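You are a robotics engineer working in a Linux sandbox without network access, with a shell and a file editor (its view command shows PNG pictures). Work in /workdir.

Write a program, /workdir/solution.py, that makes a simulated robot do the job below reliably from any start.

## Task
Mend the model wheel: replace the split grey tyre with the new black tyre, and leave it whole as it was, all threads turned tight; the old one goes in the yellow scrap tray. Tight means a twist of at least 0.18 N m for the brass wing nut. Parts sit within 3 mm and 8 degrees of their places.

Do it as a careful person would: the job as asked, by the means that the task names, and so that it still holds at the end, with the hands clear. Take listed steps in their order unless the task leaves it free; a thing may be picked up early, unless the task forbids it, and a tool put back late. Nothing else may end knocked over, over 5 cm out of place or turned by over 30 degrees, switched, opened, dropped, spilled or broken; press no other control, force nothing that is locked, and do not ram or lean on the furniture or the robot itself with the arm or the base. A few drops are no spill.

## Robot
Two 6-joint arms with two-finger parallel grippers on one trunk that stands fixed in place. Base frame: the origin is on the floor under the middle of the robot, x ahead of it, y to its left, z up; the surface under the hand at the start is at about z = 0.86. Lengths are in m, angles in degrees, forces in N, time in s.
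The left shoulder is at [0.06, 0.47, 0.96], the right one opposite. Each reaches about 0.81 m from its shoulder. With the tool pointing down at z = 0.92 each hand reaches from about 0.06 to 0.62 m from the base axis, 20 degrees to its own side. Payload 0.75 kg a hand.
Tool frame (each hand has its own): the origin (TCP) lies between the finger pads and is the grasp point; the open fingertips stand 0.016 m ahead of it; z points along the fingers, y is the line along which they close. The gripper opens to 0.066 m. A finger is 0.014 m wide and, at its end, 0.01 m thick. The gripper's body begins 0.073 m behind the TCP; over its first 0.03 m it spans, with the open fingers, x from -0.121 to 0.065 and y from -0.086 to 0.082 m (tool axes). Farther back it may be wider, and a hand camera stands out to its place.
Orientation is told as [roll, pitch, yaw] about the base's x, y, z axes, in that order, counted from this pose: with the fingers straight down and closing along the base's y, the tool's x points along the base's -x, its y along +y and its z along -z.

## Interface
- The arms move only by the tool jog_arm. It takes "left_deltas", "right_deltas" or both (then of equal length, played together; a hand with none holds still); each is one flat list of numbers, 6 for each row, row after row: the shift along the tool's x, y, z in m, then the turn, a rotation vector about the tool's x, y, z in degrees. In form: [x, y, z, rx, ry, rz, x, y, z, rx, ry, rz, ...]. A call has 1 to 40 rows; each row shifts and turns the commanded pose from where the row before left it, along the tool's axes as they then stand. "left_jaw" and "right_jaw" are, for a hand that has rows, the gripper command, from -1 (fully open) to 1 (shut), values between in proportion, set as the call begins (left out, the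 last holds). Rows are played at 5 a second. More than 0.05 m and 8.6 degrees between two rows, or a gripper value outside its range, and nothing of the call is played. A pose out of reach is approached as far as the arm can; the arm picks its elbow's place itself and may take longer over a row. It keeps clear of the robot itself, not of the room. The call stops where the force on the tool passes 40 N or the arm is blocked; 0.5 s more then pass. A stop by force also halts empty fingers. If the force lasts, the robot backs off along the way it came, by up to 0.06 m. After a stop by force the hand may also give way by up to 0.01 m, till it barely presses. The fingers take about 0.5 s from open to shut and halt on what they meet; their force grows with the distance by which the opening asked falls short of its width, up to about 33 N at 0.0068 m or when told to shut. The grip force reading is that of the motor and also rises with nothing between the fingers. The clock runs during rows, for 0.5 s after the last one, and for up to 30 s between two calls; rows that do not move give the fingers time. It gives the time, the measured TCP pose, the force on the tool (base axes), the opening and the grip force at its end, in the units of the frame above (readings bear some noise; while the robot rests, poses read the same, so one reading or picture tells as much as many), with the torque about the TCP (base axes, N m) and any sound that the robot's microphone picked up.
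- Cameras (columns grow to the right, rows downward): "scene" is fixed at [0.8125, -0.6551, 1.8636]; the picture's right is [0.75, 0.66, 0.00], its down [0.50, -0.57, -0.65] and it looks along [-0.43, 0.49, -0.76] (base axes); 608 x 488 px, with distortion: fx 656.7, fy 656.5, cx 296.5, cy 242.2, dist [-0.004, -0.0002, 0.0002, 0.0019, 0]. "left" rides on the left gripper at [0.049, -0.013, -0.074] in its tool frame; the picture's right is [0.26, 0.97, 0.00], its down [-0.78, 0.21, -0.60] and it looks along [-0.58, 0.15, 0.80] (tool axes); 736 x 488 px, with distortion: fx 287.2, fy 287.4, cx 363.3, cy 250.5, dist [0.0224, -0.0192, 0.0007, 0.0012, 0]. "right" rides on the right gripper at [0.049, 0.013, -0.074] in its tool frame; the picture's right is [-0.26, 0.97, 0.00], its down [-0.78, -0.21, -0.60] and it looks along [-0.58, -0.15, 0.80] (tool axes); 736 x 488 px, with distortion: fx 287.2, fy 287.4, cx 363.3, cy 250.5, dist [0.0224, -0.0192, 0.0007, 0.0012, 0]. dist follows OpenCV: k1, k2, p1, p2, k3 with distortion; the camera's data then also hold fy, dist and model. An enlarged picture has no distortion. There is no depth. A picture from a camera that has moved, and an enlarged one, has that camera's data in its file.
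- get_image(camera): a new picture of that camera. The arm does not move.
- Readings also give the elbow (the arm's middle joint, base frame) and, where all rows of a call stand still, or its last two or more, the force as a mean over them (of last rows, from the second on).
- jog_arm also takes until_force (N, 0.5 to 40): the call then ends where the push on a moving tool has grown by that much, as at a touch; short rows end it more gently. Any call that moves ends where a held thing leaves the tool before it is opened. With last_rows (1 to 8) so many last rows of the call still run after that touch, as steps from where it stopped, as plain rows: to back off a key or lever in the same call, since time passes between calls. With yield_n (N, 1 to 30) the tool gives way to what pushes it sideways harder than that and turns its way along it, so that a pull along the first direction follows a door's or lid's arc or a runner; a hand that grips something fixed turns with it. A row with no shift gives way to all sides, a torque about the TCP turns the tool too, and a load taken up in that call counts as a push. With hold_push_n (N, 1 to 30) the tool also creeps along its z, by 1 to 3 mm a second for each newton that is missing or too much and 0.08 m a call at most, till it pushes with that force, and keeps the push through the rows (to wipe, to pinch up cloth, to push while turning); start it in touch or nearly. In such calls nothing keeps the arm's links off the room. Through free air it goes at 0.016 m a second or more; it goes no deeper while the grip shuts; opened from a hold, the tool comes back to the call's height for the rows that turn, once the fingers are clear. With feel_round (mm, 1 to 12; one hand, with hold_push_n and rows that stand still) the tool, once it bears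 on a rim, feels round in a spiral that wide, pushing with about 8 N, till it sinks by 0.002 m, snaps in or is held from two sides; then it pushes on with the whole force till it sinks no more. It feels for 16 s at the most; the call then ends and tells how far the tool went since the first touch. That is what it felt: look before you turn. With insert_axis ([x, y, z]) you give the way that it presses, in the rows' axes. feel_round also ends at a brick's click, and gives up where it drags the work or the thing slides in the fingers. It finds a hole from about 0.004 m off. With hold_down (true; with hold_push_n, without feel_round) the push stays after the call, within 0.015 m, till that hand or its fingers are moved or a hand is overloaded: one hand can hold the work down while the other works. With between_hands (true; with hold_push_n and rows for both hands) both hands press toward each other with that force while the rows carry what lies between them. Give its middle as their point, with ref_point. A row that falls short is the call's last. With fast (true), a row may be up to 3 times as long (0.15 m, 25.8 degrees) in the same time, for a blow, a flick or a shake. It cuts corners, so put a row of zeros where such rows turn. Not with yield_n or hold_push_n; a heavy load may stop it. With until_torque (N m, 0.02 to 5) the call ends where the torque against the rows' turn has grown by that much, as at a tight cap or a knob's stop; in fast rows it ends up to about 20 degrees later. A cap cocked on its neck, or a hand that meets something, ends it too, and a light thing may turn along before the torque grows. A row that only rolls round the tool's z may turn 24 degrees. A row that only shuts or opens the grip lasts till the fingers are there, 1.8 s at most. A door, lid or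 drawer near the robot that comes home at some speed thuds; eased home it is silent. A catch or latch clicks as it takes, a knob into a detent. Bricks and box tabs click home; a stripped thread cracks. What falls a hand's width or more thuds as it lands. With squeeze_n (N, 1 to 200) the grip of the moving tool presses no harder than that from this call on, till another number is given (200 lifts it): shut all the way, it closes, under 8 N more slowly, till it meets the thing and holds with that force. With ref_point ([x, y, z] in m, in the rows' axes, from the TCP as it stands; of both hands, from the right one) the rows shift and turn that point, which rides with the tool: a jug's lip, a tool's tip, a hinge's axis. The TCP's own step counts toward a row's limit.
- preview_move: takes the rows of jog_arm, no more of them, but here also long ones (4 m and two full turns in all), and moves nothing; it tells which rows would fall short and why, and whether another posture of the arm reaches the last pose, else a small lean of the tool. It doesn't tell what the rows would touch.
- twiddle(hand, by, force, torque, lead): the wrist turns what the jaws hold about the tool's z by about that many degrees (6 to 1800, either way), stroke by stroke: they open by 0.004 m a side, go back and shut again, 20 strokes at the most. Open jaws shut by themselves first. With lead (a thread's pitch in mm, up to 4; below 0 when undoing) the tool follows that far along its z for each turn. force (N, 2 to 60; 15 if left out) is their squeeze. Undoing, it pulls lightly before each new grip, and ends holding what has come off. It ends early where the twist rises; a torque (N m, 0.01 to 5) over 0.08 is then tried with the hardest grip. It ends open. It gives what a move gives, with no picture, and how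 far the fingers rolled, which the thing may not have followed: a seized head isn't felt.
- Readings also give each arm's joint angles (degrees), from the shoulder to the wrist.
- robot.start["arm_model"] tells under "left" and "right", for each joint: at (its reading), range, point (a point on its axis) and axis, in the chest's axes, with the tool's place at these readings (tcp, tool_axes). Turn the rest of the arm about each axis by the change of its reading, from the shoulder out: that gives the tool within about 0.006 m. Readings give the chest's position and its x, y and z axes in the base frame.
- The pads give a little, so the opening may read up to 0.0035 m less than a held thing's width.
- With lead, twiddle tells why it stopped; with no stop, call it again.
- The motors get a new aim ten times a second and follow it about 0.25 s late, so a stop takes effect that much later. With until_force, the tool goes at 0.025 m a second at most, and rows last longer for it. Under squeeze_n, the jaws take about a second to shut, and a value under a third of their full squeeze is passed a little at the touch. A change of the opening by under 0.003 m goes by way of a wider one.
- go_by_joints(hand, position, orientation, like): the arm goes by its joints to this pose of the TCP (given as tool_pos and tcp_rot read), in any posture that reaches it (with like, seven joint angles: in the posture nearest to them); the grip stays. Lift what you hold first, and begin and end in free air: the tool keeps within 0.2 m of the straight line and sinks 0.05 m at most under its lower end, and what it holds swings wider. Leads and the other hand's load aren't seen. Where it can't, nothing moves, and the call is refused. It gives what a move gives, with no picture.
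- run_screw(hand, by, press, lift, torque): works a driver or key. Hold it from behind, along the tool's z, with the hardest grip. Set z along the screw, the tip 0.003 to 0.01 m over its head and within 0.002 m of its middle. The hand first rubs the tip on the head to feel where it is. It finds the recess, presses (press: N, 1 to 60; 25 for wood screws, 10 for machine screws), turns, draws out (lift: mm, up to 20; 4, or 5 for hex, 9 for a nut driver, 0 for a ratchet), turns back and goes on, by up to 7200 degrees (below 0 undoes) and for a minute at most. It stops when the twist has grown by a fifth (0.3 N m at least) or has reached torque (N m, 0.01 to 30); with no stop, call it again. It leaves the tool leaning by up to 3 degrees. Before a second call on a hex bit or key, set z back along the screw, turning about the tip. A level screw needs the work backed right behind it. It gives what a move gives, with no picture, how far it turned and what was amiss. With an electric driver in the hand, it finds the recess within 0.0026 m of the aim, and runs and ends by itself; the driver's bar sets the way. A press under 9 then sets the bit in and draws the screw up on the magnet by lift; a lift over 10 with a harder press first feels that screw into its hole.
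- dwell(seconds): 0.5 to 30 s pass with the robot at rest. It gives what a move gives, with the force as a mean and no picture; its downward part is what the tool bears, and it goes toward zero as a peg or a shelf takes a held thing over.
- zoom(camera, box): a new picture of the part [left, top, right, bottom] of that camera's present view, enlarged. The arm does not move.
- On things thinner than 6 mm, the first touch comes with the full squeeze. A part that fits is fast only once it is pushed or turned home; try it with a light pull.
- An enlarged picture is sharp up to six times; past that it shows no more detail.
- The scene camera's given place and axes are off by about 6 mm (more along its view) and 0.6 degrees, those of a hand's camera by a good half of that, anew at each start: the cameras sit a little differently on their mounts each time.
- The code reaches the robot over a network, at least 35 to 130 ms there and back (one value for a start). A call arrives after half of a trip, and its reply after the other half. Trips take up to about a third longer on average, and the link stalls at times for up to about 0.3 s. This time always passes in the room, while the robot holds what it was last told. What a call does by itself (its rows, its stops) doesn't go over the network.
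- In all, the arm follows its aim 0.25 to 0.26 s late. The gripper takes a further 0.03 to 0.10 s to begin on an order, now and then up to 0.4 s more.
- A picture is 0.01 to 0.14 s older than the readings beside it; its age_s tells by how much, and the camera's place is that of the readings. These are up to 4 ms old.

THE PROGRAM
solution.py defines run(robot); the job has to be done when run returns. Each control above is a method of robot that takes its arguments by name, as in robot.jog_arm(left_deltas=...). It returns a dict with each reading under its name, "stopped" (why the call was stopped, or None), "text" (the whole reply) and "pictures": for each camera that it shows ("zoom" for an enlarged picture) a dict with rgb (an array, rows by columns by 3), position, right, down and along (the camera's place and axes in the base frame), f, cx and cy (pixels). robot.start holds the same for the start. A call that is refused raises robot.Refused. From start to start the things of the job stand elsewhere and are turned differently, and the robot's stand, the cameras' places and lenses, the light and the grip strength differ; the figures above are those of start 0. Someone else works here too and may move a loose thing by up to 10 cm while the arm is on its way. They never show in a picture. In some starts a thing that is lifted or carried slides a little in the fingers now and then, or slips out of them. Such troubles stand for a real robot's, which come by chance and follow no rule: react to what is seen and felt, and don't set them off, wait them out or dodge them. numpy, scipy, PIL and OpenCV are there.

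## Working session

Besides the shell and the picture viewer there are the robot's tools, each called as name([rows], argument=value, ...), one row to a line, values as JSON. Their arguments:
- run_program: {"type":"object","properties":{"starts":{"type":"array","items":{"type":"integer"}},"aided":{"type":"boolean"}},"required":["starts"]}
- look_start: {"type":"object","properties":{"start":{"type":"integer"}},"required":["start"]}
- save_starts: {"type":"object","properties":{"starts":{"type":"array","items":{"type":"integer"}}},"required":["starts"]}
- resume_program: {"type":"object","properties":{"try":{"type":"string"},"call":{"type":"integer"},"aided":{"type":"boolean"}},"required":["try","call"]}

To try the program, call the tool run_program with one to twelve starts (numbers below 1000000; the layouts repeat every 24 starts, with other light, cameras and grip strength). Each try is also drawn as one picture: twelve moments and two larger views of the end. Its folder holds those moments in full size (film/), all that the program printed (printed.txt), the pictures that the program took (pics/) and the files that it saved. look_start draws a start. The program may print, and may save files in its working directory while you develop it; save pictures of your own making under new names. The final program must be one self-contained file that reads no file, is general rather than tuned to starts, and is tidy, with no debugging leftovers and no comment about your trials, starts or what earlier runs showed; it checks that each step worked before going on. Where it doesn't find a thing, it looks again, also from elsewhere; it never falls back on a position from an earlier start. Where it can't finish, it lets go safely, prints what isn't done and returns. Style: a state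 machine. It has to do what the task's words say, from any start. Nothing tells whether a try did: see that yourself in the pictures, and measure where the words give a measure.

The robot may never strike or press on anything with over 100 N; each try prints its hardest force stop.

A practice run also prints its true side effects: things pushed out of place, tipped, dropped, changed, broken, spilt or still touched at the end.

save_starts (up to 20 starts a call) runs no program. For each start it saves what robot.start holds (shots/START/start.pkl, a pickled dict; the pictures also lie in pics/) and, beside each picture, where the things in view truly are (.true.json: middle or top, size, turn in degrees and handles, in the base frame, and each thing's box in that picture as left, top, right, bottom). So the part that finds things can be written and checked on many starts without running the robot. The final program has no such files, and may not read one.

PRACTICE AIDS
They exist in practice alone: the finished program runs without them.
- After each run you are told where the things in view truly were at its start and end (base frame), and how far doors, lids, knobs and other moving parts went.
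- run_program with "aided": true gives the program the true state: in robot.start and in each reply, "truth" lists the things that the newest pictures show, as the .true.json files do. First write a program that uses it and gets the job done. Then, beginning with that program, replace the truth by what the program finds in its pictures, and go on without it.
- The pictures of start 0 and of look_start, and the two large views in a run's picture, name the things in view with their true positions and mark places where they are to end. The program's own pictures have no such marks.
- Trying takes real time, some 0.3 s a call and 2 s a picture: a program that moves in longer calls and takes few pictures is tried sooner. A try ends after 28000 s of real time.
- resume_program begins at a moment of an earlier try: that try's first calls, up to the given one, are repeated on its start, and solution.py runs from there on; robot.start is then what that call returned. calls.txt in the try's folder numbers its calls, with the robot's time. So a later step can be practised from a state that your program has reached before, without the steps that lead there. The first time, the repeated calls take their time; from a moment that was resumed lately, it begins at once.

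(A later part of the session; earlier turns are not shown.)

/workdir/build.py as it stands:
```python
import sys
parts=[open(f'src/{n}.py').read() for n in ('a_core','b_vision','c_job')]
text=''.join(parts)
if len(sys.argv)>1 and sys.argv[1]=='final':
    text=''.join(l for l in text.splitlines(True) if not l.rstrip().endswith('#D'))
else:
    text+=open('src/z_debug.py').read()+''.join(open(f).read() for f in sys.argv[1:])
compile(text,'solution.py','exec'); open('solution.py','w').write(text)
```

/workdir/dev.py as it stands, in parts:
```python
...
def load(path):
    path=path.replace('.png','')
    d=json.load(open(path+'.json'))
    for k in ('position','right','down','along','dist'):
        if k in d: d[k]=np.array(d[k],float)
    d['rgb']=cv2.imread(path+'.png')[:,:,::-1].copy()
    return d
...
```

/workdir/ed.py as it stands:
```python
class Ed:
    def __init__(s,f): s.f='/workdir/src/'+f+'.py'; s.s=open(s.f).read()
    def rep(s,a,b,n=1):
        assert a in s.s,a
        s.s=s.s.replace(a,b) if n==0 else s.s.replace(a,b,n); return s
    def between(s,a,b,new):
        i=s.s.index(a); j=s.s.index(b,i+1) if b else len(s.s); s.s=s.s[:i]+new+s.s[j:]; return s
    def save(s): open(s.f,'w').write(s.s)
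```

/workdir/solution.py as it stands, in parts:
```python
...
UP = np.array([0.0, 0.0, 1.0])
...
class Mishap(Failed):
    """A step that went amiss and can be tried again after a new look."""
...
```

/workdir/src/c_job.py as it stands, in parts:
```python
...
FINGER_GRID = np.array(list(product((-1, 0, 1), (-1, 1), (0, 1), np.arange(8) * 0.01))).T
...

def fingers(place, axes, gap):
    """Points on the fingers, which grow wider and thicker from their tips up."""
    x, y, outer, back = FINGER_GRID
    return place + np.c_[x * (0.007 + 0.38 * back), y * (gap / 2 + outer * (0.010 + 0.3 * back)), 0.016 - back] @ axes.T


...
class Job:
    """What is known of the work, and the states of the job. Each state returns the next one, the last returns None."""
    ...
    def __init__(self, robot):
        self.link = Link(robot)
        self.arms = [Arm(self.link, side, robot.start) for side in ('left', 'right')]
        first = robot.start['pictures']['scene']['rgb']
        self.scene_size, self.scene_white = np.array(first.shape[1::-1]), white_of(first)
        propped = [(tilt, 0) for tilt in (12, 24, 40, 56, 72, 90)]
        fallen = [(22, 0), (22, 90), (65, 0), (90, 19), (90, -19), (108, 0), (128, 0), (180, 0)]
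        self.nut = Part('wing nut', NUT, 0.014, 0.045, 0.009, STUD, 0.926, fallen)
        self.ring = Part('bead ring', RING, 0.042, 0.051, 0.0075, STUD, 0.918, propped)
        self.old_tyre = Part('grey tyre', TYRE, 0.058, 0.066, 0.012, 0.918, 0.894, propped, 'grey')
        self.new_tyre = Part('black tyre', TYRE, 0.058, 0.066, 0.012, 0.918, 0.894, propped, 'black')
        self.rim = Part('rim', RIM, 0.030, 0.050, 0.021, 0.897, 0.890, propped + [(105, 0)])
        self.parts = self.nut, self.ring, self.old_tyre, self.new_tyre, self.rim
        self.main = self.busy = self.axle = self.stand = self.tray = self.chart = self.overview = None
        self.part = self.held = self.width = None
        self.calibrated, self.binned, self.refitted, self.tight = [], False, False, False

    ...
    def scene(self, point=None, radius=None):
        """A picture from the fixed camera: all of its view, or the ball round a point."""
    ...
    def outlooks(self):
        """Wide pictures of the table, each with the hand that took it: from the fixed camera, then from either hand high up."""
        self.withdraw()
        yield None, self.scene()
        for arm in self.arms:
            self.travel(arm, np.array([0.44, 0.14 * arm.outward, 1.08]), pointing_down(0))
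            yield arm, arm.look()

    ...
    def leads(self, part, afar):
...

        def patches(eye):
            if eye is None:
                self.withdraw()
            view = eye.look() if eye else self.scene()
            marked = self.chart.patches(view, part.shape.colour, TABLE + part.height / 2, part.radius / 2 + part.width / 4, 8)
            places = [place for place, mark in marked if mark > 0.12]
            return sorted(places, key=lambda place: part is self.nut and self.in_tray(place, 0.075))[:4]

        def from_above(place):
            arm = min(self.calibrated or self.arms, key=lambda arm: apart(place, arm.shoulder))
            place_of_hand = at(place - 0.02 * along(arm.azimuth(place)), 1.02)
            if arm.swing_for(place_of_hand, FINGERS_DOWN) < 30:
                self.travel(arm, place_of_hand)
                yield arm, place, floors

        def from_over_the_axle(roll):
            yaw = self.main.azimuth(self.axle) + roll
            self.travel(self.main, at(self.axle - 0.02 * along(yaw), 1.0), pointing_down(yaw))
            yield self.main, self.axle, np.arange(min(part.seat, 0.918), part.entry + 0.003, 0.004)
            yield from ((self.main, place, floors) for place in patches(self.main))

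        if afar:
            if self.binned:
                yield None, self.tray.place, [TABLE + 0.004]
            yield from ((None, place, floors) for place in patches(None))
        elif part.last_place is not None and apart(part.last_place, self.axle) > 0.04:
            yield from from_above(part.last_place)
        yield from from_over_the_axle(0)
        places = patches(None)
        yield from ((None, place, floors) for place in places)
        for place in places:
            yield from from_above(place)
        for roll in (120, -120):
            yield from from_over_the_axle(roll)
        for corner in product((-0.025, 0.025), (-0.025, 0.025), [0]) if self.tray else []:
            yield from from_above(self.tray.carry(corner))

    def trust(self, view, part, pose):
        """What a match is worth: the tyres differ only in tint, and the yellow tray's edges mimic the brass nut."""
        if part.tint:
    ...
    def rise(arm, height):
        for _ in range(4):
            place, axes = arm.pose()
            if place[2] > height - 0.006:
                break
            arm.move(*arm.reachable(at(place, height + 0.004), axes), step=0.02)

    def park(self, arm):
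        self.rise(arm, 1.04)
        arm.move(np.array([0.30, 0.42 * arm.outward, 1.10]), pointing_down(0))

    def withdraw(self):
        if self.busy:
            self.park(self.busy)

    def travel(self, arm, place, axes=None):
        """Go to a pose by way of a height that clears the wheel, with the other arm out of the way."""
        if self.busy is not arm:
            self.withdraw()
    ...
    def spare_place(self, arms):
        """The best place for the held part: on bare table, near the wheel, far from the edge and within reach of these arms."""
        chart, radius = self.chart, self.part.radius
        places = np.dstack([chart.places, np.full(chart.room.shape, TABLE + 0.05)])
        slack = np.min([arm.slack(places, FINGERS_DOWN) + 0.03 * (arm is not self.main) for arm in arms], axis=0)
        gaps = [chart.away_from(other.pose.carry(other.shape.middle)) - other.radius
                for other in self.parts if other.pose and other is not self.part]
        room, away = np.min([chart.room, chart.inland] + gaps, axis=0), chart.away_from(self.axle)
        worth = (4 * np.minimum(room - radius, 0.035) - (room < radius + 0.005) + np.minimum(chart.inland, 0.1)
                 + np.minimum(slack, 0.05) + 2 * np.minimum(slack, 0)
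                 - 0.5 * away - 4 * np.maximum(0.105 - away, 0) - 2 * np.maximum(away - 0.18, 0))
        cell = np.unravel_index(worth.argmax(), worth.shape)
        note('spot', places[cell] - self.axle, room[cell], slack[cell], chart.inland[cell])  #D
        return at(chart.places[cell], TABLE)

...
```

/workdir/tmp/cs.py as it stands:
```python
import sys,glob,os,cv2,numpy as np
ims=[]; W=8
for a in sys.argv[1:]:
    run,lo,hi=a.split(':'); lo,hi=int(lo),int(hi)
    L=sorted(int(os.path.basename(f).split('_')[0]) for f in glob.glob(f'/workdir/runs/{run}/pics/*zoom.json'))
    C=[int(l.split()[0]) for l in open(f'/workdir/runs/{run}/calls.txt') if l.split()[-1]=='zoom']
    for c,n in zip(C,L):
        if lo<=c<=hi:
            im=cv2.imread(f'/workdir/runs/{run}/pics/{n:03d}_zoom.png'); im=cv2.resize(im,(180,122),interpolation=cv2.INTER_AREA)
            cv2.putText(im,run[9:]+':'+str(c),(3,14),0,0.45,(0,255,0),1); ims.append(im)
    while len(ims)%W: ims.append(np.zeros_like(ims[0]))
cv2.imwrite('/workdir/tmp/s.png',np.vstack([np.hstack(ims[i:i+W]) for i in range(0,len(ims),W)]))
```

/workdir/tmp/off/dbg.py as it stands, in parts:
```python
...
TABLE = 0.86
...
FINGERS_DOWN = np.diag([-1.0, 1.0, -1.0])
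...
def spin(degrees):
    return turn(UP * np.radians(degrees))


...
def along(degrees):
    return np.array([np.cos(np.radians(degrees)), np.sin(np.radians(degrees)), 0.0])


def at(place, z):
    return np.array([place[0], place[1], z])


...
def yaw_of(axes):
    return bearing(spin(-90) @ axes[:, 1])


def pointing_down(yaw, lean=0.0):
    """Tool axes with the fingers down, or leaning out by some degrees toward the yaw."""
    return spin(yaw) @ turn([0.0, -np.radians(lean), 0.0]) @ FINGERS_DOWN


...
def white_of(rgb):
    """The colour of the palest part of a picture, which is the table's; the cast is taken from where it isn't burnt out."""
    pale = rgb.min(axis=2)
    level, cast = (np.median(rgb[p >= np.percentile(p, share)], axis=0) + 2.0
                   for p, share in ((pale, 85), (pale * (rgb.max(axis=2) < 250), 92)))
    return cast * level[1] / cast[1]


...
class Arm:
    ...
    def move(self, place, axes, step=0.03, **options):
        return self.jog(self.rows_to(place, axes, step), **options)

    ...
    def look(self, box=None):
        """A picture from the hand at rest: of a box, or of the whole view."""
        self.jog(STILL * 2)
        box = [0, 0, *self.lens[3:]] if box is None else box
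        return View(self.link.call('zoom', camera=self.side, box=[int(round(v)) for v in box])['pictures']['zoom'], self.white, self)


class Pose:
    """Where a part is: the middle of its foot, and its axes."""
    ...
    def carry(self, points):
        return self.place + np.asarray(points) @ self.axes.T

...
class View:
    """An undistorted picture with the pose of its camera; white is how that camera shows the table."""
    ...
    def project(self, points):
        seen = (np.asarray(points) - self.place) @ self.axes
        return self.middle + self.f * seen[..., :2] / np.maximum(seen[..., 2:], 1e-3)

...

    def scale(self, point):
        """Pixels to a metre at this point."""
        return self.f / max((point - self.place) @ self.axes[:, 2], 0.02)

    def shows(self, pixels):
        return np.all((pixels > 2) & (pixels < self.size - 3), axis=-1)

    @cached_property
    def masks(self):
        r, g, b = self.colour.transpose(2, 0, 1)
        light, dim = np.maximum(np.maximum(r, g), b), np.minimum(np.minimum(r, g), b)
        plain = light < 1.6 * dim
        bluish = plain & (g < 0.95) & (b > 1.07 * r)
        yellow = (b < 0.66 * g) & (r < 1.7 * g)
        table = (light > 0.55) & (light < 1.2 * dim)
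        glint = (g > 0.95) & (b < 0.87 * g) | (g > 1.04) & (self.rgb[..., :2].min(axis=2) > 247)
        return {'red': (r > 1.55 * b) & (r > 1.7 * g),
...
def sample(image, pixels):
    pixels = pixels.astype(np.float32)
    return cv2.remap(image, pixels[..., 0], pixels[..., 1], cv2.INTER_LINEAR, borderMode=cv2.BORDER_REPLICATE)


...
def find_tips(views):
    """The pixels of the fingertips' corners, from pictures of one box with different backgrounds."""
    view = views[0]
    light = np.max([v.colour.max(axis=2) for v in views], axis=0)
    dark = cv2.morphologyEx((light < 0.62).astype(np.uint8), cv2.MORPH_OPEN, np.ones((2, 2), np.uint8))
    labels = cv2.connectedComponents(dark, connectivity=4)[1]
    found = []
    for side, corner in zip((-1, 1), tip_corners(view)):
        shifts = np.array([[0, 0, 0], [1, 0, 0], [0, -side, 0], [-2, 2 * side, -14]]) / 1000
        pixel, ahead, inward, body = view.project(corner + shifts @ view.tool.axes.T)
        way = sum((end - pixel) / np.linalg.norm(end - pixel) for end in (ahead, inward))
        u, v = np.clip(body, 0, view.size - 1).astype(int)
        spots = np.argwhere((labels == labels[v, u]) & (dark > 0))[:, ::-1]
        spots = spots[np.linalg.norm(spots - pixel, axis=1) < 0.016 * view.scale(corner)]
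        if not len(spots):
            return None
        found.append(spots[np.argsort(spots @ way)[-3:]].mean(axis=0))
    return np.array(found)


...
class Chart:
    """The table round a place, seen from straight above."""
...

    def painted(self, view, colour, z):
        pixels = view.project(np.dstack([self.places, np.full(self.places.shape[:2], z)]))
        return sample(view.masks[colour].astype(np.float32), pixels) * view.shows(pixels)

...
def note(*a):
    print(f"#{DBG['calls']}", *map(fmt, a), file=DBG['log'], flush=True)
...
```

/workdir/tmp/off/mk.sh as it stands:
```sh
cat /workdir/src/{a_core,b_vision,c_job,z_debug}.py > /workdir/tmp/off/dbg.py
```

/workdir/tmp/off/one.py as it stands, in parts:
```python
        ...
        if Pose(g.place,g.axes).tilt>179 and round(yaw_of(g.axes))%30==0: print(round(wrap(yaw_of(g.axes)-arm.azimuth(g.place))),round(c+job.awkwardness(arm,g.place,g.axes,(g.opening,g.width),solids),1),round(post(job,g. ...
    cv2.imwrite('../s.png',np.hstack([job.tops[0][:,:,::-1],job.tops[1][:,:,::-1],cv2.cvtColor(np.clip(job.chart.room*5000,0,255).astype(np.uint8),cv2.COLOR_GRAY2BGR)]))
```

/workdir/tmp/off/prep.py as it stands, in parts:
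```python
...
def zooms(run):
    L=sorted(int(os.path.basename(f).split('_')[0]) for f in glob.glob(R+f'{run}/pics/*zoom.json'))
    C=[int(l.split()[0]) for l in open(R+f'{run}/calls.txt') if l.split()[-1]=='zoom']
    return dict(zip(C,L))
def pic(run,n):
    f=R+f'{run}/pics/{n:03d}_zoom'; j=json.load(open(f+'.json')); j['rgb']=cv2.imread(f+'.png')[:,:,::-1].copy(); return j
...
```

View /workdir/tmp/s.png

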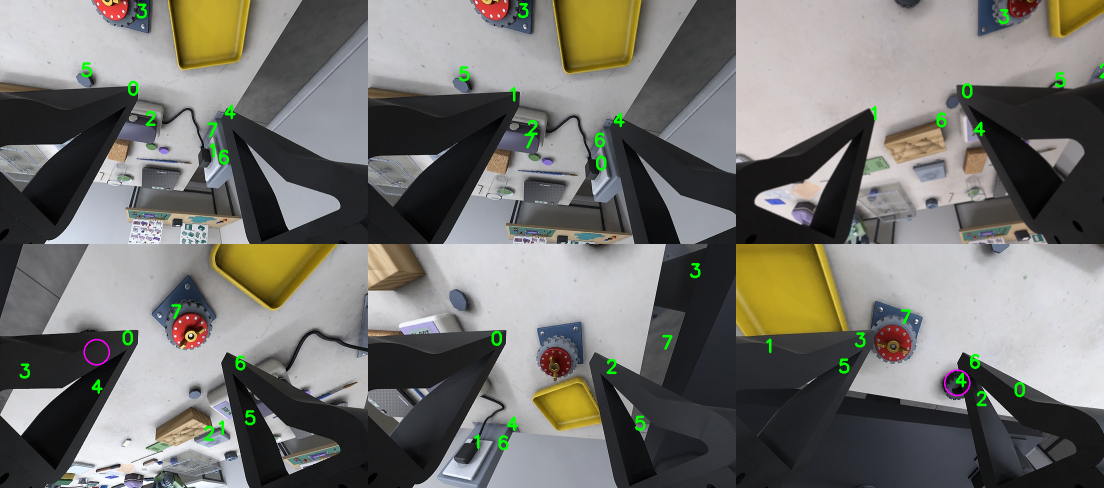

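```bash
cd /workdir; python3 - <<'E'
from ed import Ed
e=Ed('c_job')
e.rep("""        first = robot.start['pictures']['scene']['rgb']
        self.scene_size, self.scene_white = np.array(first.shape[1::-1]), white_of(first)
""","""        first = robot.start['pictures']['scene']
        self.scene_size, self.scene_white = np.array(first['rgb'].shape[1::-1]), white_of(first['rgb'])
        self.scene_place = np.array(first['position'])
""")
e.rep("""        for arm in self.arms:
            self.travel(arm, np.array([0.44, 0.14 * arm.outward, 1.08]), pointing_down(0))
""","""        for arm, ahead in product(self.arms, (0.33, 0.45)):
            self.travel(arm, np.array([ahead, 0.13 * arm.outward, 1.10]), pointing_down(0))
""")
e.rep("""    def park(self, arm):
        self.rise(arm, 1.04)
        arm.move(np.array([0.30, 0.42 * arm.outward, 1.10]), pointing_down(0))
""","""    def park(self, arm):
        \"\"\"Rest the hand by its shoulder, swung outward as far as it takes to hide none of the work from the fixed camera.\"\"\"
        def hidden(yaw):
            rays = arm.shoulder + PARKED_ARM @ spin(yaw).T - self.scene_place
            x, y, _ = (self.scene_place + rays * (TABLE - self.scene_place[2]) / np.minimum(rays[:, 2:], -0.01)).T
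            return np.sum((x > 0.25) & (x < 0.62) & (np.abs(y) < 0.36))

        yaw = min(arm.outward * np.array([-10, 15, 40, 60]), key=hidden)
        self.rise(arm, 1.04)
        arm.move(at(arm.shoulder + 0.245 * along(yaw), 1.10), pointing_down(yaw))
""")
e.rep("""

def fingers(place""","""PARKED_ARM = np.array([*product(np.linspace(-0.06, 0.28, 8), (-0.04, 0.04), (0.27, 0.38)),
                       *product(np.linspace(0.18, 0.37, 5), (-0.08, 0, 0.08), (0.15, 0.21, 0.27))])


def fingers(place""")
e.rep("""        def patches(eye):
            if eye is None:
                self.withdraw()
            view = eye.look() if eye else self.scene()
            marked""","""        def patches(view):
            marked""")
e.rep("""            yield from ((self.main, place, floors) for place in patches(self.main))
""","""            yield from ((self.main, place, floors) for place in patches(self.main.look()))

        def from_afar():
            for eye, view in self.outlooks():
                yield from ((eye, place, floors) for place in patches(view))
""")
e.rep("""            yield from ((None, place, floors) for place in patches(None))
""","""            yield from from_afar()
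""")
e.rep("""        places = patches(None)
""","""        self.withdraw()
        places = patches(self.scene())
""")
e.rep("""            yield from from_above(self.tray.carry(corner))
""","""            yield from from_above(self.tray.carry(corner))
        if not afar:
            yield from from_afar()
""")
e.save()
e=Ed('b_vision')
e.rep("""    @cached_property
    def masks(self):""","""    def behind_fingers(self, points):
        \"\"\"Which points the fingers hide from a hand's camera.\"\"\"
        covered = np.zeros(self.size[::-1], np.uint8)
        for side in (-1, 1) if self.arm else ():
            finger = fingers(self.tool.place, self.tool.axes, self.reading.gap)[FINGER_GRID[1] == side]
            outline = cv2.convexHull(self.project(finger).astype(np.int32))
            cv2.fillConvexPoly(covered, outline, 1)
            cv2.polylines(covered, [outline], True, 1, int(0.07 * self.f))
        return sample(covered, self.project(points)) > 0

    @cached_property
    def masks(self):""")
e.rep("""        found = []
        for _ in range(count):
""","""        marks[view.behind_fingers(self.level(z))] = -1
        found = []
        for _ in range(count):
""")
e.rep("""    def painted(self, view, colour, z):
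        pixels = view.project(np.dstack([self.places, np.full(self.places.shape[:2], z)]))
""","""    def level(self, z):
        return np.dstack([self.places, np.full(self.places.shape[:2], z)])

    def painted(self, view, colour, z):
        pixels = view.project(self.level(z))
""")
e.save()
e=Ed('c_job')
e.rep("""        places = np.dstack([chart.places, np.full(chart.room.shape, TABLE + 0.05)])
        slack = np.min([arm.slack(places, FINGERS_DOWN) +""","""        slack = np.min([arm.slack(chart.level(TABLE + 0.05), FINGERS_DOWN) +""").save()
E
cd tmp/off; bash mk.sh; cat > t106.py <<'E'
from prep import *
import pickle,types
sys.path.insert(0,'..'); from cams import C
class Rb: start=pickle.load(open('/workdir/shots/10/start.pkl','rb'))
job=Job(Rb); job.rise=lambda *a:None; out={}
for s,p in sorted(C.items()):
    job.scene_place=p
    for arm in job.arms:
        arm.move=lambda pl,ax: out.setdefault(s,[]).append(round(yaw_of(ax)))
        job.park(arm)
print({s:y for s,y in out.items() if y!=[-10,10]})
run='048_start106'; Z=zooms(run); ch=Chart([0.4,0.03],0.34); ims=[]
for c in (10,21,38,82,96):
    arm=job.arms[c==21]; v=View(pic(run,Z[c]),white_of(cv2.imread(R+f'{run}/pics/000_{arm.side}.png')[:,:,::-1]))
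    A=v.axes@arm.lens_axes.T; v.tool=Pose(v.place-A@arm.lens_place,A); v.arm=arm; v.reading=types.SimpleNamespace(gap=0.066)
    P=[q for q in ch.patches(v,'rubber',0.872,0.029/2+0.058/4,8) if q[1]>0.12]
    im=v.rgb.copy(); px=np.dstack(np.meshgrid(np.arange(im.shape[1]),np.arange(im.shape[0]))); rays=np.dstack([(px-v.middle)/v.f,np.ones(im.shape[:2])])@v.axes.T
    m=v.behind_fingers(v.place+0.2*rays); im[m]=im[m]//2+[110,0,0]
    for k,(q,m) in enumerate(P): cv2.putText(im,str(k),tuple(v.project(q).astype(int)),0,1.2,(0,255,0),3)
    ims.append(cv2.resize(im,(330,220),interpolation=cv2.INTER_AREA))
ims.append(ims[0]*0)
cv2.imwrite('../s.png',np.vstack([np.hstack(ims[i:i+3]) for i in range(0,len(ims),3)])[:,:,::-1])
E
python3 t106.py
```

```text
{0: [-10, -15], 2: [15, 10], 3: [15, 10], 10: [15, 10], 14: [40, 10], 16: [15, 10], 20: [40, 10], 21: [15, 10], 32: [-10, -15], 44: [15, 10], 45: [-10, -15], 47: [15, 10], 50: [-10, -15], 52: [15, 10], 57: [40, 10], 58: [15, 10], 64: [40, 10], 67: [-10, -15], 68: [15, 10], 82: [15, 10], 86: [-10, -40], 89: [-10, -15], 90: [15, 10], 97: [15, 10], 99: [-10, -15], 102: [15, 10], 106: [40, 10], 107: [-10, -15], 109: [15, 10], 111: [-10, -40], 113: [15, 10]}
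```

View /workdir/tmp/s.png

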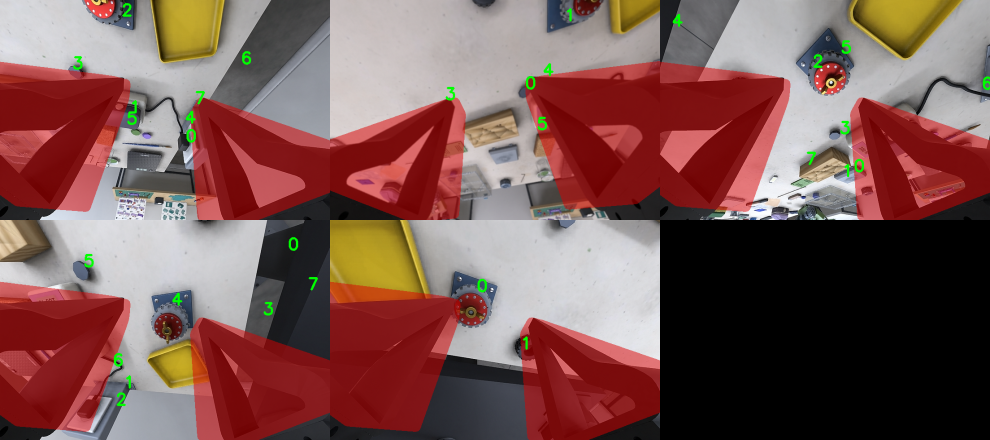

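```bash
cd /workdir; awk '$4=="zoom"{printf "%s ",$1}' runs/048_start112/calls.txt | cut -c1-900; echo; cat src/x_blind.py; python3 tmp/cs.py 048_start112:100:250
```

```text
3 4 5 6 7 13 17 21 25 27 58 74 84 113 124 134 155 164 185 194 200 206 215 221 228 229 231 236 265 267 286 290 292 294 296 297 299 303 335 337 341 358 359 361 367 417 420 422 426 440 445 446 448 453 496 501 549 550 552 558 564 565 567 572 589 595 632 633 635 642 669 671 673 680 684 686 688 689 691 696 737 739 759 763 765 767 769 771 773 774 776 781 831 833 835 839 865 866 868 872 906 908 910 914 941 945 947 949 951 952 954 959 1008 1011 1013 1016 1038 1039 1041 1046 1068 1073 1094 1108 1119 1130 1140 1148 1154 1164 1176 1182 1188 1209 1257 1262 1264 1268 1269 



_outlooks = Job.outlooks
def _blind(self):
    DBG['looks'] = DBG.get('looks', 0) + 1
    for eye, view in _outlooks(self):
        note('outlook', eye and eye.side)
        if eye or DBG['looks'] > 2:
            yield eye, view
Job.outlooks = _blind
```

View /workdir/tmp/s.png

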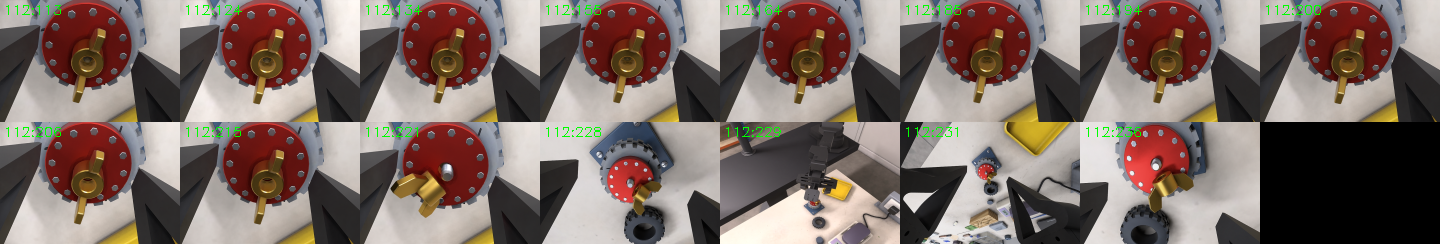

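```bash
cd /workdir; sed -i "s/DBG\['looks'\] > 2/DBG['looks'] > 3/" src/x_blind.py; python3 build.py src/x_blind.py; md5sum solution.py
```

```text
cad26ea76bdbf290f754bd243d68052e  solution.py
```

run_program(starts=[106,110,86], aided=true)

```text
start 106: the program ran to its end; ended at 274 s after 197 calls; force stops 0; side effects: none; picture: runs/049_start106/film.png
truly, at the start (base frame, m): new black tyre middle [0.336, -0.115, 0.872], turned -154.0 degrees; red bead ring middle [0.4, 0.03, 0.922], turned -90.0 degrees; brass wing nut middle [0.4, 0.03, 0.935], turned -90.0 degrees; split grey tyre middle [0.4, 0.03, 0.906], turned -90.0 degrees; yellow scrap tray top [0.403, 0.166, 0.864], turned -69.0 degrees; yellow scrap tray middle [0.403, 0.166, 0.872], turned -69.0 degrees; right catch of the spare battery middle [0.596, 0.05, 0.919], slid to -0.0 (shut 0.0, open 0.003); battery charger plug middle [0.65, 0.248, 0.96], turned 0.0 degrees; battery charger cord middle [0.625, 0.19, 0.874]; spare drill battery middle [0.63, 0.05, 0.918], turned 0.0 degrees; failed grey print with shifted layers middle [0.556, -0.069, 0.867], turned 164.0 degrees; battery charger middle [0.63, 0.03, 0.884], turned 0.0 degrees
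truly, at the end (base frame, m): new black tyre middle [0.336, -0.115, 0.872], turned -154.0 degrees; red bead ring middle [0.4, 0.03, 0.922], turned -56.0 degrees; brass wing nut middle [0.4, 0.03, 0.94], turned -124.0 degrees; split grey tyre middle [0.4, 0.03, 0.906], turned -57.0 degrees; yellow scrap tray top [0.403, 0.166, 0.864], turned -69.0 degrees; white USB test lamp middle [0.597, -0.419, 0.864], turned 105.0 degrees
truly, parts that move: right catch of the spare battery slides from 0 (shut) to 3 (open) mm: -0 at the start, -0 to -0 on the way, -0 at the end
While clearing the hands: name 'places' is not defined
Not done: "undo nut" and the steps after it; name 'places' is not defined

start 110: the program ran to its end; ended at 295 s after 224 calls; force stops 0; side effects: none; picture: runs/049_start110/film.png
truly, at the start (base frame, m): new black tyre middle [0.463, -0.178, 0.872], turned 118.0 degrees; red bead ring middle [0.4, 0.03, 0.922], turned -90.0 degrees; brass wing nut middle [0.4, 0.03, 0.935], turned -90.0 degrees; split grey tyre middle [0.4, 0.03, 0.906], turned -90.0 degrees; yellow scrap tray top [0.41, 0.192, 0.864], turned -75.0 degrees; yellow scrap tray middle [0.41, 0.192, 0.872], turned -75.0 degrees; failed grey print with shifted layers middle [0.556, -0.069, 0.867], turned 164.0 degrees; right catch of the spare battery middle [0.596, 0.05, 0.919], slid to -0.0 (shut 0.0, open 0.003); spare drill battery middle [0.63, 0.05, 0.918], turned 0.0 degrees; battery charger plug middle [0.65, 0.248, 0.96], turned 0.0 degrees; battery charger cord middle [0.625, 0.19, 0.874]; battery charger middle [0.63, 0.03, 0.884], turned 0.0 degrees; left catch of the spare battery middle [0.663, 0.05, 0.919], slid to -0.0 (shut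 0.0, open 0.003)
truly, at the end (base frame, m): new black tyre middle [0.463, -0.178, 0.872], turned 118.0 degrees; red bead ring middle [0.4, 0.03, 0.922], turned -56.0 degrees; brass wing nut middle [0.4, 0.03, 0.94], turned 54.0 degrees; split grey tyre middle [0.4, 0.03, 0.906], turned -56.0 degrees; yellow scrap tray top [0.41, 0.192, 0.864], turned -75.0 degrees; yellow scrap tray middle [0.41, 0.192, 0.872], turned -75.0 degrees; white USB test lamp middle [0.597, -0.419, 0.864], turned 105.0 degrees; battery charger plug middle [0.65, 0.248, 0.96], turned 0.0 degrees
truly, parts that move: right catch of the spare battery slides from 0 (shut) to 3 (open) mm: -0 at the start, -0 to -0 on the way, -0 at the end; left catch of the spare battery slides from 0 (shut) to 3 (open) mm: -0 at the start, -0 to -0 on the way, -0 at the end
While clearing the hands: name 'places' is not defined
Not done: "undo nut" and the steps after it; name 'places' is not defined

start 86: the program ran to its end; ended at 301 s after 227 calls; force stops 0; side effects: none; picture: runs/049_start86/film.png
truly, at the start (base frame, m): new black tyre middle [0.463, -0.179, 0.872], turned 118.0 degrees; red bead ring middle [0.4, 0.03, 0.922], turned -90.0 degrees; brass wing nut middle [0.4, 0.03, 0.935], turned -90.0 degrees; split grey tyre middle [0.4, 0.03, 0.906], turned -90.0 degrees; yellow scrap tray top [0.41, 0.192, 0.864], turned -75.0 degrees; yellow scrap tray middle [0.41, 0.192, 0.872], turned -75.0 degrees; failed grey print with shifted layers middle [0.556, -0.069, 0.867], turned 164.0 degrees; right catch of the spare battery middle [0.596, 0.05, 0.919], slid to -0.0 (shut 0.0, open 0.003); spare drill battery middle [0.63, 0.05, 0.918], turned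 0.0 degrees; battery charger plug middle [0.65, 0.248, 0.96], turned 0.0 degrees; battery charger middle [0.63, 0.03, 0.884], turned 0.0 degrees; battery charger cord middle [0.625, 0.19, 0.874]; left catch of the spare battery middle [0.664, 0.05, 0.919], slid to -0.0 (shut 0.0, open 0.003)
truly, at the end (base frame, m): new black tyre middle [0.463, -0.179, 0.872], turned 118.0 degrees; red bead ring middle [0.4, 0.03, 0.922], turned -54.0 degrees; brass wing nut middle [0.4, 0.03, 0.94], turned 54.0 degrees; split grey tyre middle [0.4, 0.03, 0.906], turned -54.0 degrees; yellow scrap tray top [0.41, 0.192, 0.864], turned -75.0 degrees; yellow scrap tray middle [0.41, 0.192, 0.872], turned -75.0 degrees; battery charger plug middle [0.65, 0.248, 0.96], turned 0.0 degrees; tin with an alcohol pad middle [0.585, -0.78, 0.867], turned 87.0 degrees
truly, parts that move: right catch of the spare battery slides from 0 (shut) to 3 (open) mm: -0 at the start, -0 to -0 on the way, -0 at the end; left catch of the spare battery slides from 0 (shut) to 3 (open) mm: -0 at the start, -0 to -0 on the way, -0 at the end
While clearing the hands: name 'places' is not defined
Not done: "undo nut" and the steps after it; name 'places' is not defined
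```

```bash
cd /workdir; cp tmp/final_v9.py solution.py; md5sum solution.py; grep -n "\bplaces\b" src/c_job.py | cut -c1-200; for s in 106 110 86; do echo "== $s"; grep -v "  [a-z_<>]*/" runs/049_start$s/log.txt | grep -E "outlook|SEE[0-9]+ (sight|search)|axle|MISHAP|== undo" | cut -c1-140 | head -14; done
```

```text
359230a0e26f8e6795a0268563a0f629  solution.py
191:            places = [place for place, mark in marked if mark > 0.12]
192:            return sorted(places, key=lambda place: part is self.nut and self.in_tray(place, 0.075))[:4]
219:        places = patches(self.scene())
220:        yield from ((None, place, floors) for place in places)
221:        for place in places:
541:        note('spot', places[cell] - self.axle, room[cell], slack[cell], chart.inland[cell])  #D
542:        return at(chart.places[cell], TABLE)
== 106
#3 outlook None
#7 outlook left
#9 SEE1 sight_wheel wheel [382.1  36.9 857.4] tilt 0.7 yaw 39 m=0.34 
#9 axle [382.4  36.9 860. ] off [-17.6   6.9  -0. ]
#11 outlook None
#15 outlook left
#17 outlook None
#21 outlook left
#23 SEE2 search black tyre [ -64.  -148.1  866.1] tilt 6.0 yaw -2 m=0.63 | true [ -64.  -145.   860.1] tilt 0 yaw -154.0
#43 == undo_nut call 43 t=66 real=98
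    note('spot', places[cell] - self.axle, room[cell], slack[cell], chart.inland[cell])  #D
== 110
#3 outlook None
#7 outlook left
#9 SEE1 sight_wheel wheel [397.6  31.4 860.2] tilt 0.2 yaw 19 m=0.21 
#11 SEE2 sight_wheel wheel [ 406.1 -215.9  859.9] tilt 0.1 yaw 11 m=0.00 
#13 SEE3 sight_wheel wheel [ 386. -330.  860.] tilt 0.0 yaw 0 m=0.00 
#17 outlook left
#19 SEE4 sight_wheel wheel [410.8  20.2 858.9] tilt 0.4 yaw 8 m=0.21 
#21 SEE5 sight_wheel wheel [ 406. -296.  860.] tilt 0.0 yaw 0 m=0.00 
#23 SEE6 sight_wheel wheel [ 416. -218.  860.] tilt 0.0 yaw 0 m=0.00 
#28 outlook right
#30 SEE7 sight_wheel wheel [392.7  31.  860.1] tilt 0.4 yaw 2 m=0.75 
#30 axle [392.9  31.  860. ] off [-7.1  1.  -0. ]
#32 outlook None
#37 outlook left
== 86
#3 outlook None
#7 outlook left
#9 SEE1 sight_wheel wheel [394.3  33.2 861.4] tilt 1.0 yaw 25 m=0.18 
#11 SEE2 sight_wheel wheel [ 418.  -117.9  859.4] tilt 0.3 yaw 29 m=0.02 
#13 SEE3 sight_wheel wheel [ 395.9 -222.2  860.3] tilt 0.1 yaw 7 m=0.00 
#17 outlook left
#19 SEE4 sight_wheel wheel [409.9  20.3 859.8] tilt 0.1 yaw 6 m=0.19 
#21 SEE5 sight_wheel wheel [ 412. -234.  860.] tilt 0.0 yaw 0 m=0.00 
#23 SEE6 sight_wheel wheel [ 411.7 -104.6  860.3] tilt 0.0 yaw -0 m=0.00 
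#28 outlook right
#30 SEE7 sight_wheel wheel [397.9  30.  857.9] tilt 0.5 yaw 2 m=0.74 
#30 axle [398.   30.2 860. ] off [-2.   0.2 -0. ]
#32 outlook None
#37 outlook left
```

```bash
cd /workdir; grep -h "SEE1 sight_wheel" runs/0{3[5-9],4[0-4]}_start*/log.txt | sed 's/.*yaw \([-0-9]*\) m=\([0-9.]*\).*/\2(\1)/' | sort -n | tr '\n' ' ' | cut -c1-600; echo; for s in 110 86; do grep -v "  [a-z_<>]*/" runs/049_start$s/log.txt | grep -E "outlook|SEE[0-9]+ search" | tail -5 | cut -c1-140; done; grep -h "calibrat" runs/049_start106/log.txt | grep -v "  [a-z_<>]*/" | cut -c1-200 | tail -3; sed -n '/def sight_wheel/,/raise Mishap/p' src/c_job.py
```

```text
0.37(7) 0.51(14) 0.64(0) 0.66(-0) 0.66(0) 0.68(0) 0.68(0) 0.69(0) 0.70(-0) 0.72(-0) 0.73(-0) 0.74(0) 0.74(0) 0.74(2) 0.75(-0) 0.75(-0) 0.75(0) 0.75(0) 0.75(0) 0.75(0) 0.75(0) 0.76(-0) 0.76(0) 0.76(1) 0.76(1) 0.77(-0) 0.78(-0) 0.78(-0) 0.78(-1) 0.78(0) 0.79(-1) 0.79(0) 0.80(-0) 0.81(0) 

#47 SEE9 search black tyre [349.4 306.1 883.4] tilt 89.5 yaw -165 m=0.12 | true [  63.  -208.   860.1] tilt 0 yaw 118.0
#49 SEE10 search black tyre [199.6 244.5 878. ] tilt 89.5 yaw 17 m=0.13 | true [  63.  -208.   860.1] tilt 0 yaw 118.0
#51 SEE11 search black tyre [-132.3  207.2  884.7] tilt 90.5 yaw -90 m=0.04 | true [  63.  -208.   860.1] tilt 0 yaw 118.0
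#55 outlook left
#57 SEE12 search black tyre [  80.7 -213.9  869. ] tilt 0.9 yaw 0 m=0.63 | true [  63.  -208.   860.1] tilt 0 yaw 118.0
#47 SEE9 search black tyre [358.2 312.6 877.1] tilt 88.8 yaw -166 m=0.08 | true [  63.  -209.   860.1] tilt 0 yaw 118.0
#49 SEE10 search black tyre [224.4 260.8 876.2] tilt 89.9 yaw -166 m=0.07 | true [  63.  -209.   860.1] tilt 0 yaw 118.0
#51 SEE11 search black tyre [-138.1  214.1  876.8] tilt 92.1 yaw -91 m=0.06 | true [  63.  -209.   860.1] tilt 0 yaw 118.0
#55 outlook left
#57 SEE12 search black tyre [  77.  -213.2  867.8] tilt 0.4 yaw -0 m=0.60 | true [  63.  -209.   860.1] tilt 0 yaw 118.0
#33 SEE4 calibrate red bead ring [  4.5  -9.3 918. ] tilt 1.3 yaw 0 m=0.55 | true [  0.    0.  918.1] tilt 0 yaw -90.0
#37 SEE5 calibrate red bead ring [ -0.1  -0.7 918.7] tilt 1.2 yaw -0 m=0.53 | true [  0.    0.  918.1] tilt 0 yaw -90.0
#41 SEE6 calibrate red bead ring [ -0.2  -0.1 918. ] tilt 2.6 yaw 0 m=0.58 | true [  0.    0.  918.1] tilt 0 yaw -90.0
    def sight_wheel(self):
        """The pose of the wheel's stand, found by the red ring on top."""
        for eye, view in self.outlooks():
            for place, _ in Chart([0.45, 0.0], 0.4).patches(view, 'red', 0.924, 0.021, 3):
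                guesses = [Pose(at(place, TABLE), spin(yaw)) for yaw in range(0, 90, 5)]
                wheel, mark = match([self.look_at(eye, place - 0.03 * UP, 0.065)], WHEEL, guesses, 0.012, [3, 3, 3, 1, 1, 5])
                if mark > 0.25:
                    return Pose(at(wheel.carry(0.06 * UP), TABLE), spin(wheel.yaw))
        raise Mishap('the wheel is not to be found')
```

```bash
cd /workdir; python3 - <<'E'
from ed import Ed
e=Ed('c_job')
e.rep("note('spot', places[cell] - self.axle,","note('spot', at(chart.places[cell], TABLE) - self.axle,")
e.rep('''        """The pose of the wheel's stand, found by the red ring on top."""
''','''        """The pose of the wheel's stand, found by the red ring on top. A doubtful sighting leads to other viewpoints."""
        stand, best = None, 0.25
''')
e.rep("""                if mark > 0.25:
                    return Pose(at(wheel.carry(0.06 * UP), TABLE), spin(wheel.yaw))
        raise Mishap('the wheel is not to be found')
""","""                if mark > best:
                    stand, best = Pose(at(wheel.carry(0.06 * UP), TABLE), spin(wheel.yaw)), mark
                if best > 0.55:
                    return stand
        if stand is None:
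            raise Mishap('the wheel is not to be found')
        return stand
""").save()
E
cat > tmp/undef.py <<'E'
import symtable,builtins,sys
src=open(sys.argv[1]).read(); top=symtable.symtable(src,'s','exec')
known={s.get_name() for s in top.get_symbols() if s.is_assigned() or s.is_imported() or s.is_namespace()}|set(dir(builtins))
def walk(t):
    for s in t.get_symbols():
        if s.is_global() and s.is_referenced() and s.get_name() not in known: print('undefined',t.get_name(),s.get_name())
    for c in t.get_children(): walk(c)
walk(top); print('names checked')
E
python3 build.py final; python3 tmp/undef.py solution.py; python3 build.py src/x_blind.py; python3 tmp/undef.py solution.py; cd tmp/off; bash mk.sh; python3 ev.py > v5.txt; diff v4.txt v5.txt && echo "set-down places unchanged"
```

```text
names checked
names checked
set-down places unchanged
```

run_program(starts=[106,86], aided=true)

```text
start 106: the program ran to its end; ended at 910 s after 771 calls; force stops 0; side effects: none; picture: runs/050_start106/film.png
truly, at the start (base frame, m): new black tyre middle [0.336, -0.115, 0.872], turned -154.0 degrees; red bead ring middle [0.4, 0.03, 0.922], turned -90.0 degrees; brass wing nut middle [0.4, 0.03, 0.935], turned -90.0 degrees; split grey tyre middle [0.4, 0.03, 0.906], turned -90.0 degrees; yellow scrap tray top [0.403, 0.166, 0.864], turned -69.0 degrees; yellow scrap tray middle [0.403, 0.166, 0.872], turned -69.0 degrees; right catch of the spare battery middle [0.596, 0.05, 0.919], slid to -0.0 (shut 0.0, open 0.003); battery charger plug middle [0.65, 0.248, 0.96], turned 0.0 degrees; battery charger cord middle [0.625, 0.19, 0.874]; spare drill battery middle [0.63, 0.05, 0.918], turned 0.0 degrees; failed grey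 print with shifted layers middle [0.556, -0.069, 0.867], turned 164.0 degrees; battery charger middle [0.63, 0.03, 0.884], turned 0.0 degrees
truly, at the end (base frame, m): new black tyre middle [0.4, 0.031, 0.906], turned -138.0 degrees; red bead ring middle [0.4, 0.031, 0.922], turned -85.0 degrees; brass wing nut middle [0.4, 0.03, 0.934], turned -145.0 degrees; split grey tyre middle [0.431, 0.174, 0.876], turned -32.0 degrees; yellow scrap tray top [0.411, 0.173, 0.864], turned -66.0 degrees; white USB test lamp middle [0.597, -0.419, 0.864], turned 105.0 degrees
truly, parts that move: right catch of the spare battery slides from 0 (shut) to 3 (open) mm: -0 at the start, -0 to -0 on the way, -0 at the end
Mishap: the wing nut is not well in the hand
Done: the new tyre is on, the wing nut is tight and the old tyre is in the tray.

start 86: the program ran to its end; ended at 1033 s after 953 calls; force stops 0; side effects: none; picture: runs/050_start86/film.png
truly, at the start (base frame, m): new black tyre middle [0.463, -0.179, 0.872], turned 118.0 degrees; red bead ring middle [0.4, 0.03, 0.922], turned -90.0 degrees; brass wing nut middle [0.4, 0.03, 0.935], turned -90.0 degrees; split grey tyre middle [0.4, 0.03, 0.906], turned -90.0 degrees; yellow scrap tray top [0.41, 0.192, 0.864], turned -75.0 degrees; yellow scrap tray middle [0.41, 0.192, 0.872], turned -75.0 degrees; failed grey print with shifted layers middle [0.556, -0.069, 0.867], turned 164.0 degrees; right catch of the spare battery middle [0.596, 0.05, 0.919], slid to -0.0 (shut 0.0, open 0.003); spare drill battery middle [0.63, 0.05, 0.918], turned 0.0 degrees; battery charger plug middle [0.65, 0.248, 0.96], turned 0.0 degrees; battery charger middle [0.63, 0.03, 0.884], turned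 0.0 degrees; battery charger cord middle [0.625, 0.19, 0.874]; left catch of the spare battery middle [0.664, 0.05, 0.919], slid to -0.0 (shut 0.0, open 0.003)
truly, at the end (base frame, m): new black tyre middle [0.4, 0.03, 0.906], turned -78.0 degrees; red bead ring middle [0.4, 0.031, 0.922], turned -70.0 degrees; brass wing nut middle [0.4, 0.03, 0.934], turned 44.0 degrees; split grey tyre middle [0.414, 0.18, 0.876], turned -49.0 degrees; yellow scrap tray top [0.41, 0.192, 0.864], turned -75.0 degrees; yellow scrap tray middle [0.41, 0.192, 0.872], turned -75.0 degrees; battery charger plug middle [0.65, 0.248, 0.96], turned 0.0 degrees; tin with an alcohol pad middle [0.585, -0.78, 0.867], turned 87.0 degrees
truly, parts that move: right catch of the spare battery slides from 0 (shut) to 3 (open) mm: -0 at the start, -0 to -0 on the way, -0 at the end; left catch of the spare battery slides from 0 (shut) to 3 (open) mm: -0 at the start, -0 to -0 on the way, -0 at the end
Done: the new tyre is on, the wing nut is tight and the old tyre is in the tray.
```

```bash
cd /workdir; for s in 106 86; do echo "== $s"; grep -v "  [a-z_<>]*/" runs/050_start$s/log.txt | grep -E "sight_wheel.*m=0.[2-9]|axle|MISHAP|tray|(in_hand|spot) grey" | cut -c1-150 | head -12; done; grep -B3 -m1 MISHAP runs/050_start106/log.txt | cut -c1-170; grep -l -E "SEE1 sight_wheel.*m=0.(37|51)" runs/0{3[5-9],4[0-4]}_start*/log.txt; grep -h -A1 -E "SEE1 sight_wheel.*m=0.(37|51)" runs/0{3[5-9],4[0-4]}_start*/log.txt | cut -c1-120
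```

```text
== 106
#9 SEE1 sight_wheel wheel [382.   36.7 856.2] tilt 0.9 yaw 39 m=0.38 
#30 SEE7 sight_wheel wheel [400.4  25.2 859.4] tilt 2.1 yaw 51 m=0.35 
#44 axle [382.3  36.7 860. ] off [-17.7   6.7  -0. ]
#51 tray [-12.6 134.  860. ] 25.0 0.961 [  3. 136. 872.]
#304 SEE44 spot grey tyre [  0.3  -0.  893.9] tilt 0.6 yaw 0 m=0.55 | true [  1.    0.  894.1] tilt 0 yaw -54.0
#355 SEE45 in_hand grey tyre [ -0.   -0.9 965.9] tilt 4.2 yaw -1 m=0.59 | true [  1.    0.  966.1] tilt 5 yaw -53.0
#360 tray [ 30.1 143.7 860. ] 25.0 0.9247 [  9. 140. 872.]
#365 tray [ 29.8 143.5 860. ] 20.0 0.9311 [  9. 140. 872.]
#369 SEE46 in_hand grey tyre [ 32.5 140.9 903.8] tilt 5.1 yaw 12 m=0.58 | true [ 34.  141.  904.1] tilt 6 yaw -34.0
#379 SEE47 spot grey tyre [ 29.7 143.8 863.8] tilt 0.4 yaw 12 m=0.62 | true [ 31.  144.  864.1] tilt 0 yaw -32.0
#639 MISHAP the wing nut is not well in the hand
#769 tray [ 33.4 145.8 860. ] 25.0 0.7058 None
== 86
#30 SEE7 sight_wheel wheel [397.7  29.9 857.7] tilt 0.5 yaw 2 m=0.73 
#30 axle [397.8  30.1 860. ] off [-2.2  0.1 -0. ]
#37 tray [ 15.4 158.9 860. ] 15.0 0.9906 [ 10. 162. 872.]
#374 SEE40 spot grey tyre [ -0.8  -0.1 893.7] tilt 0.5 yaw -0 m=0.51 | true [  0.    0.  894.1] tilt 0 yaw -54.0
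#423 SEE41 in_hand grey tyre [ -0.1  -1.  964.7] tilt 4.0 yaw -1 m=0.59 | true [  0.   -1.  965.1] tilt 4 yaw -54.0
#428 tray [ 11.9 148.9 860. ] 15.0 0.9522 [ 10. 162. 872.]
#432 SEE42 in_hand grey tyre [ 16.9 142.6 904.1] tilt 5.2 yaw 2 m=0.55 | true [ 19.  143.  905.1] tilt 6 yaw -48.0
#448 SEE43 spot grey tyre [ 12.3 150.8 862.9] tilt 0.7 yaw 2 m=0.56 | true [ 14.  150.  864.1] tilt 0 yaw -49.0
#951 tray [ 13.9 137.6 860. ] 15.0 0.6457 [ 10. 162. 872.]
#637   grip_nut/centre/nudge l p=[ -0.1  -1.3 941.9] lean=[ 1.  -2.2] roll=73 aim=[-0.9  2.8  1.8] gap=45.0 F=[-6.   0.3 -2.2] Tz=0.02  
#638   grip_nut/centre/nudge l p=[ -0.6   0.2 942.6] lean=[ 1.5 -2.3] roll=73 aim=[-0.1  2.9  1.1] gap=45.0 F=[-7.8 -0.3 -3. ] Tz=0.03  
#639   grip_nut/shut/open_to l p=[ -3.7  -7.2 944.7] lean=[ 0.4 -1.9] roll=73 aim=[-4.3  9.6 -1. ] gap=25.3 F=[-0.7 -2.1 -5.1] Tz=-0.05  
#639 MISHAP the wing nut is not well in the hand
runs/040_start2/log.txt
runs/040_start9/log.txt
#9 SEE1 sight_wheel wheel [386.1  36.  860.9] tilt 1.5 yaw 7 m=0.37 
#9 axle [386.3  36.6 860. ] off [-13.7   6.6  -0. ]
--
#9 SEE1 sight_wheel wheel [404.3  25.4 853.6] tilt 1.8 yaw 14 m=0.51 
#9 axle [403.6  25.5 860. ] off [ 3.6 -4.5 -0. ]
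```

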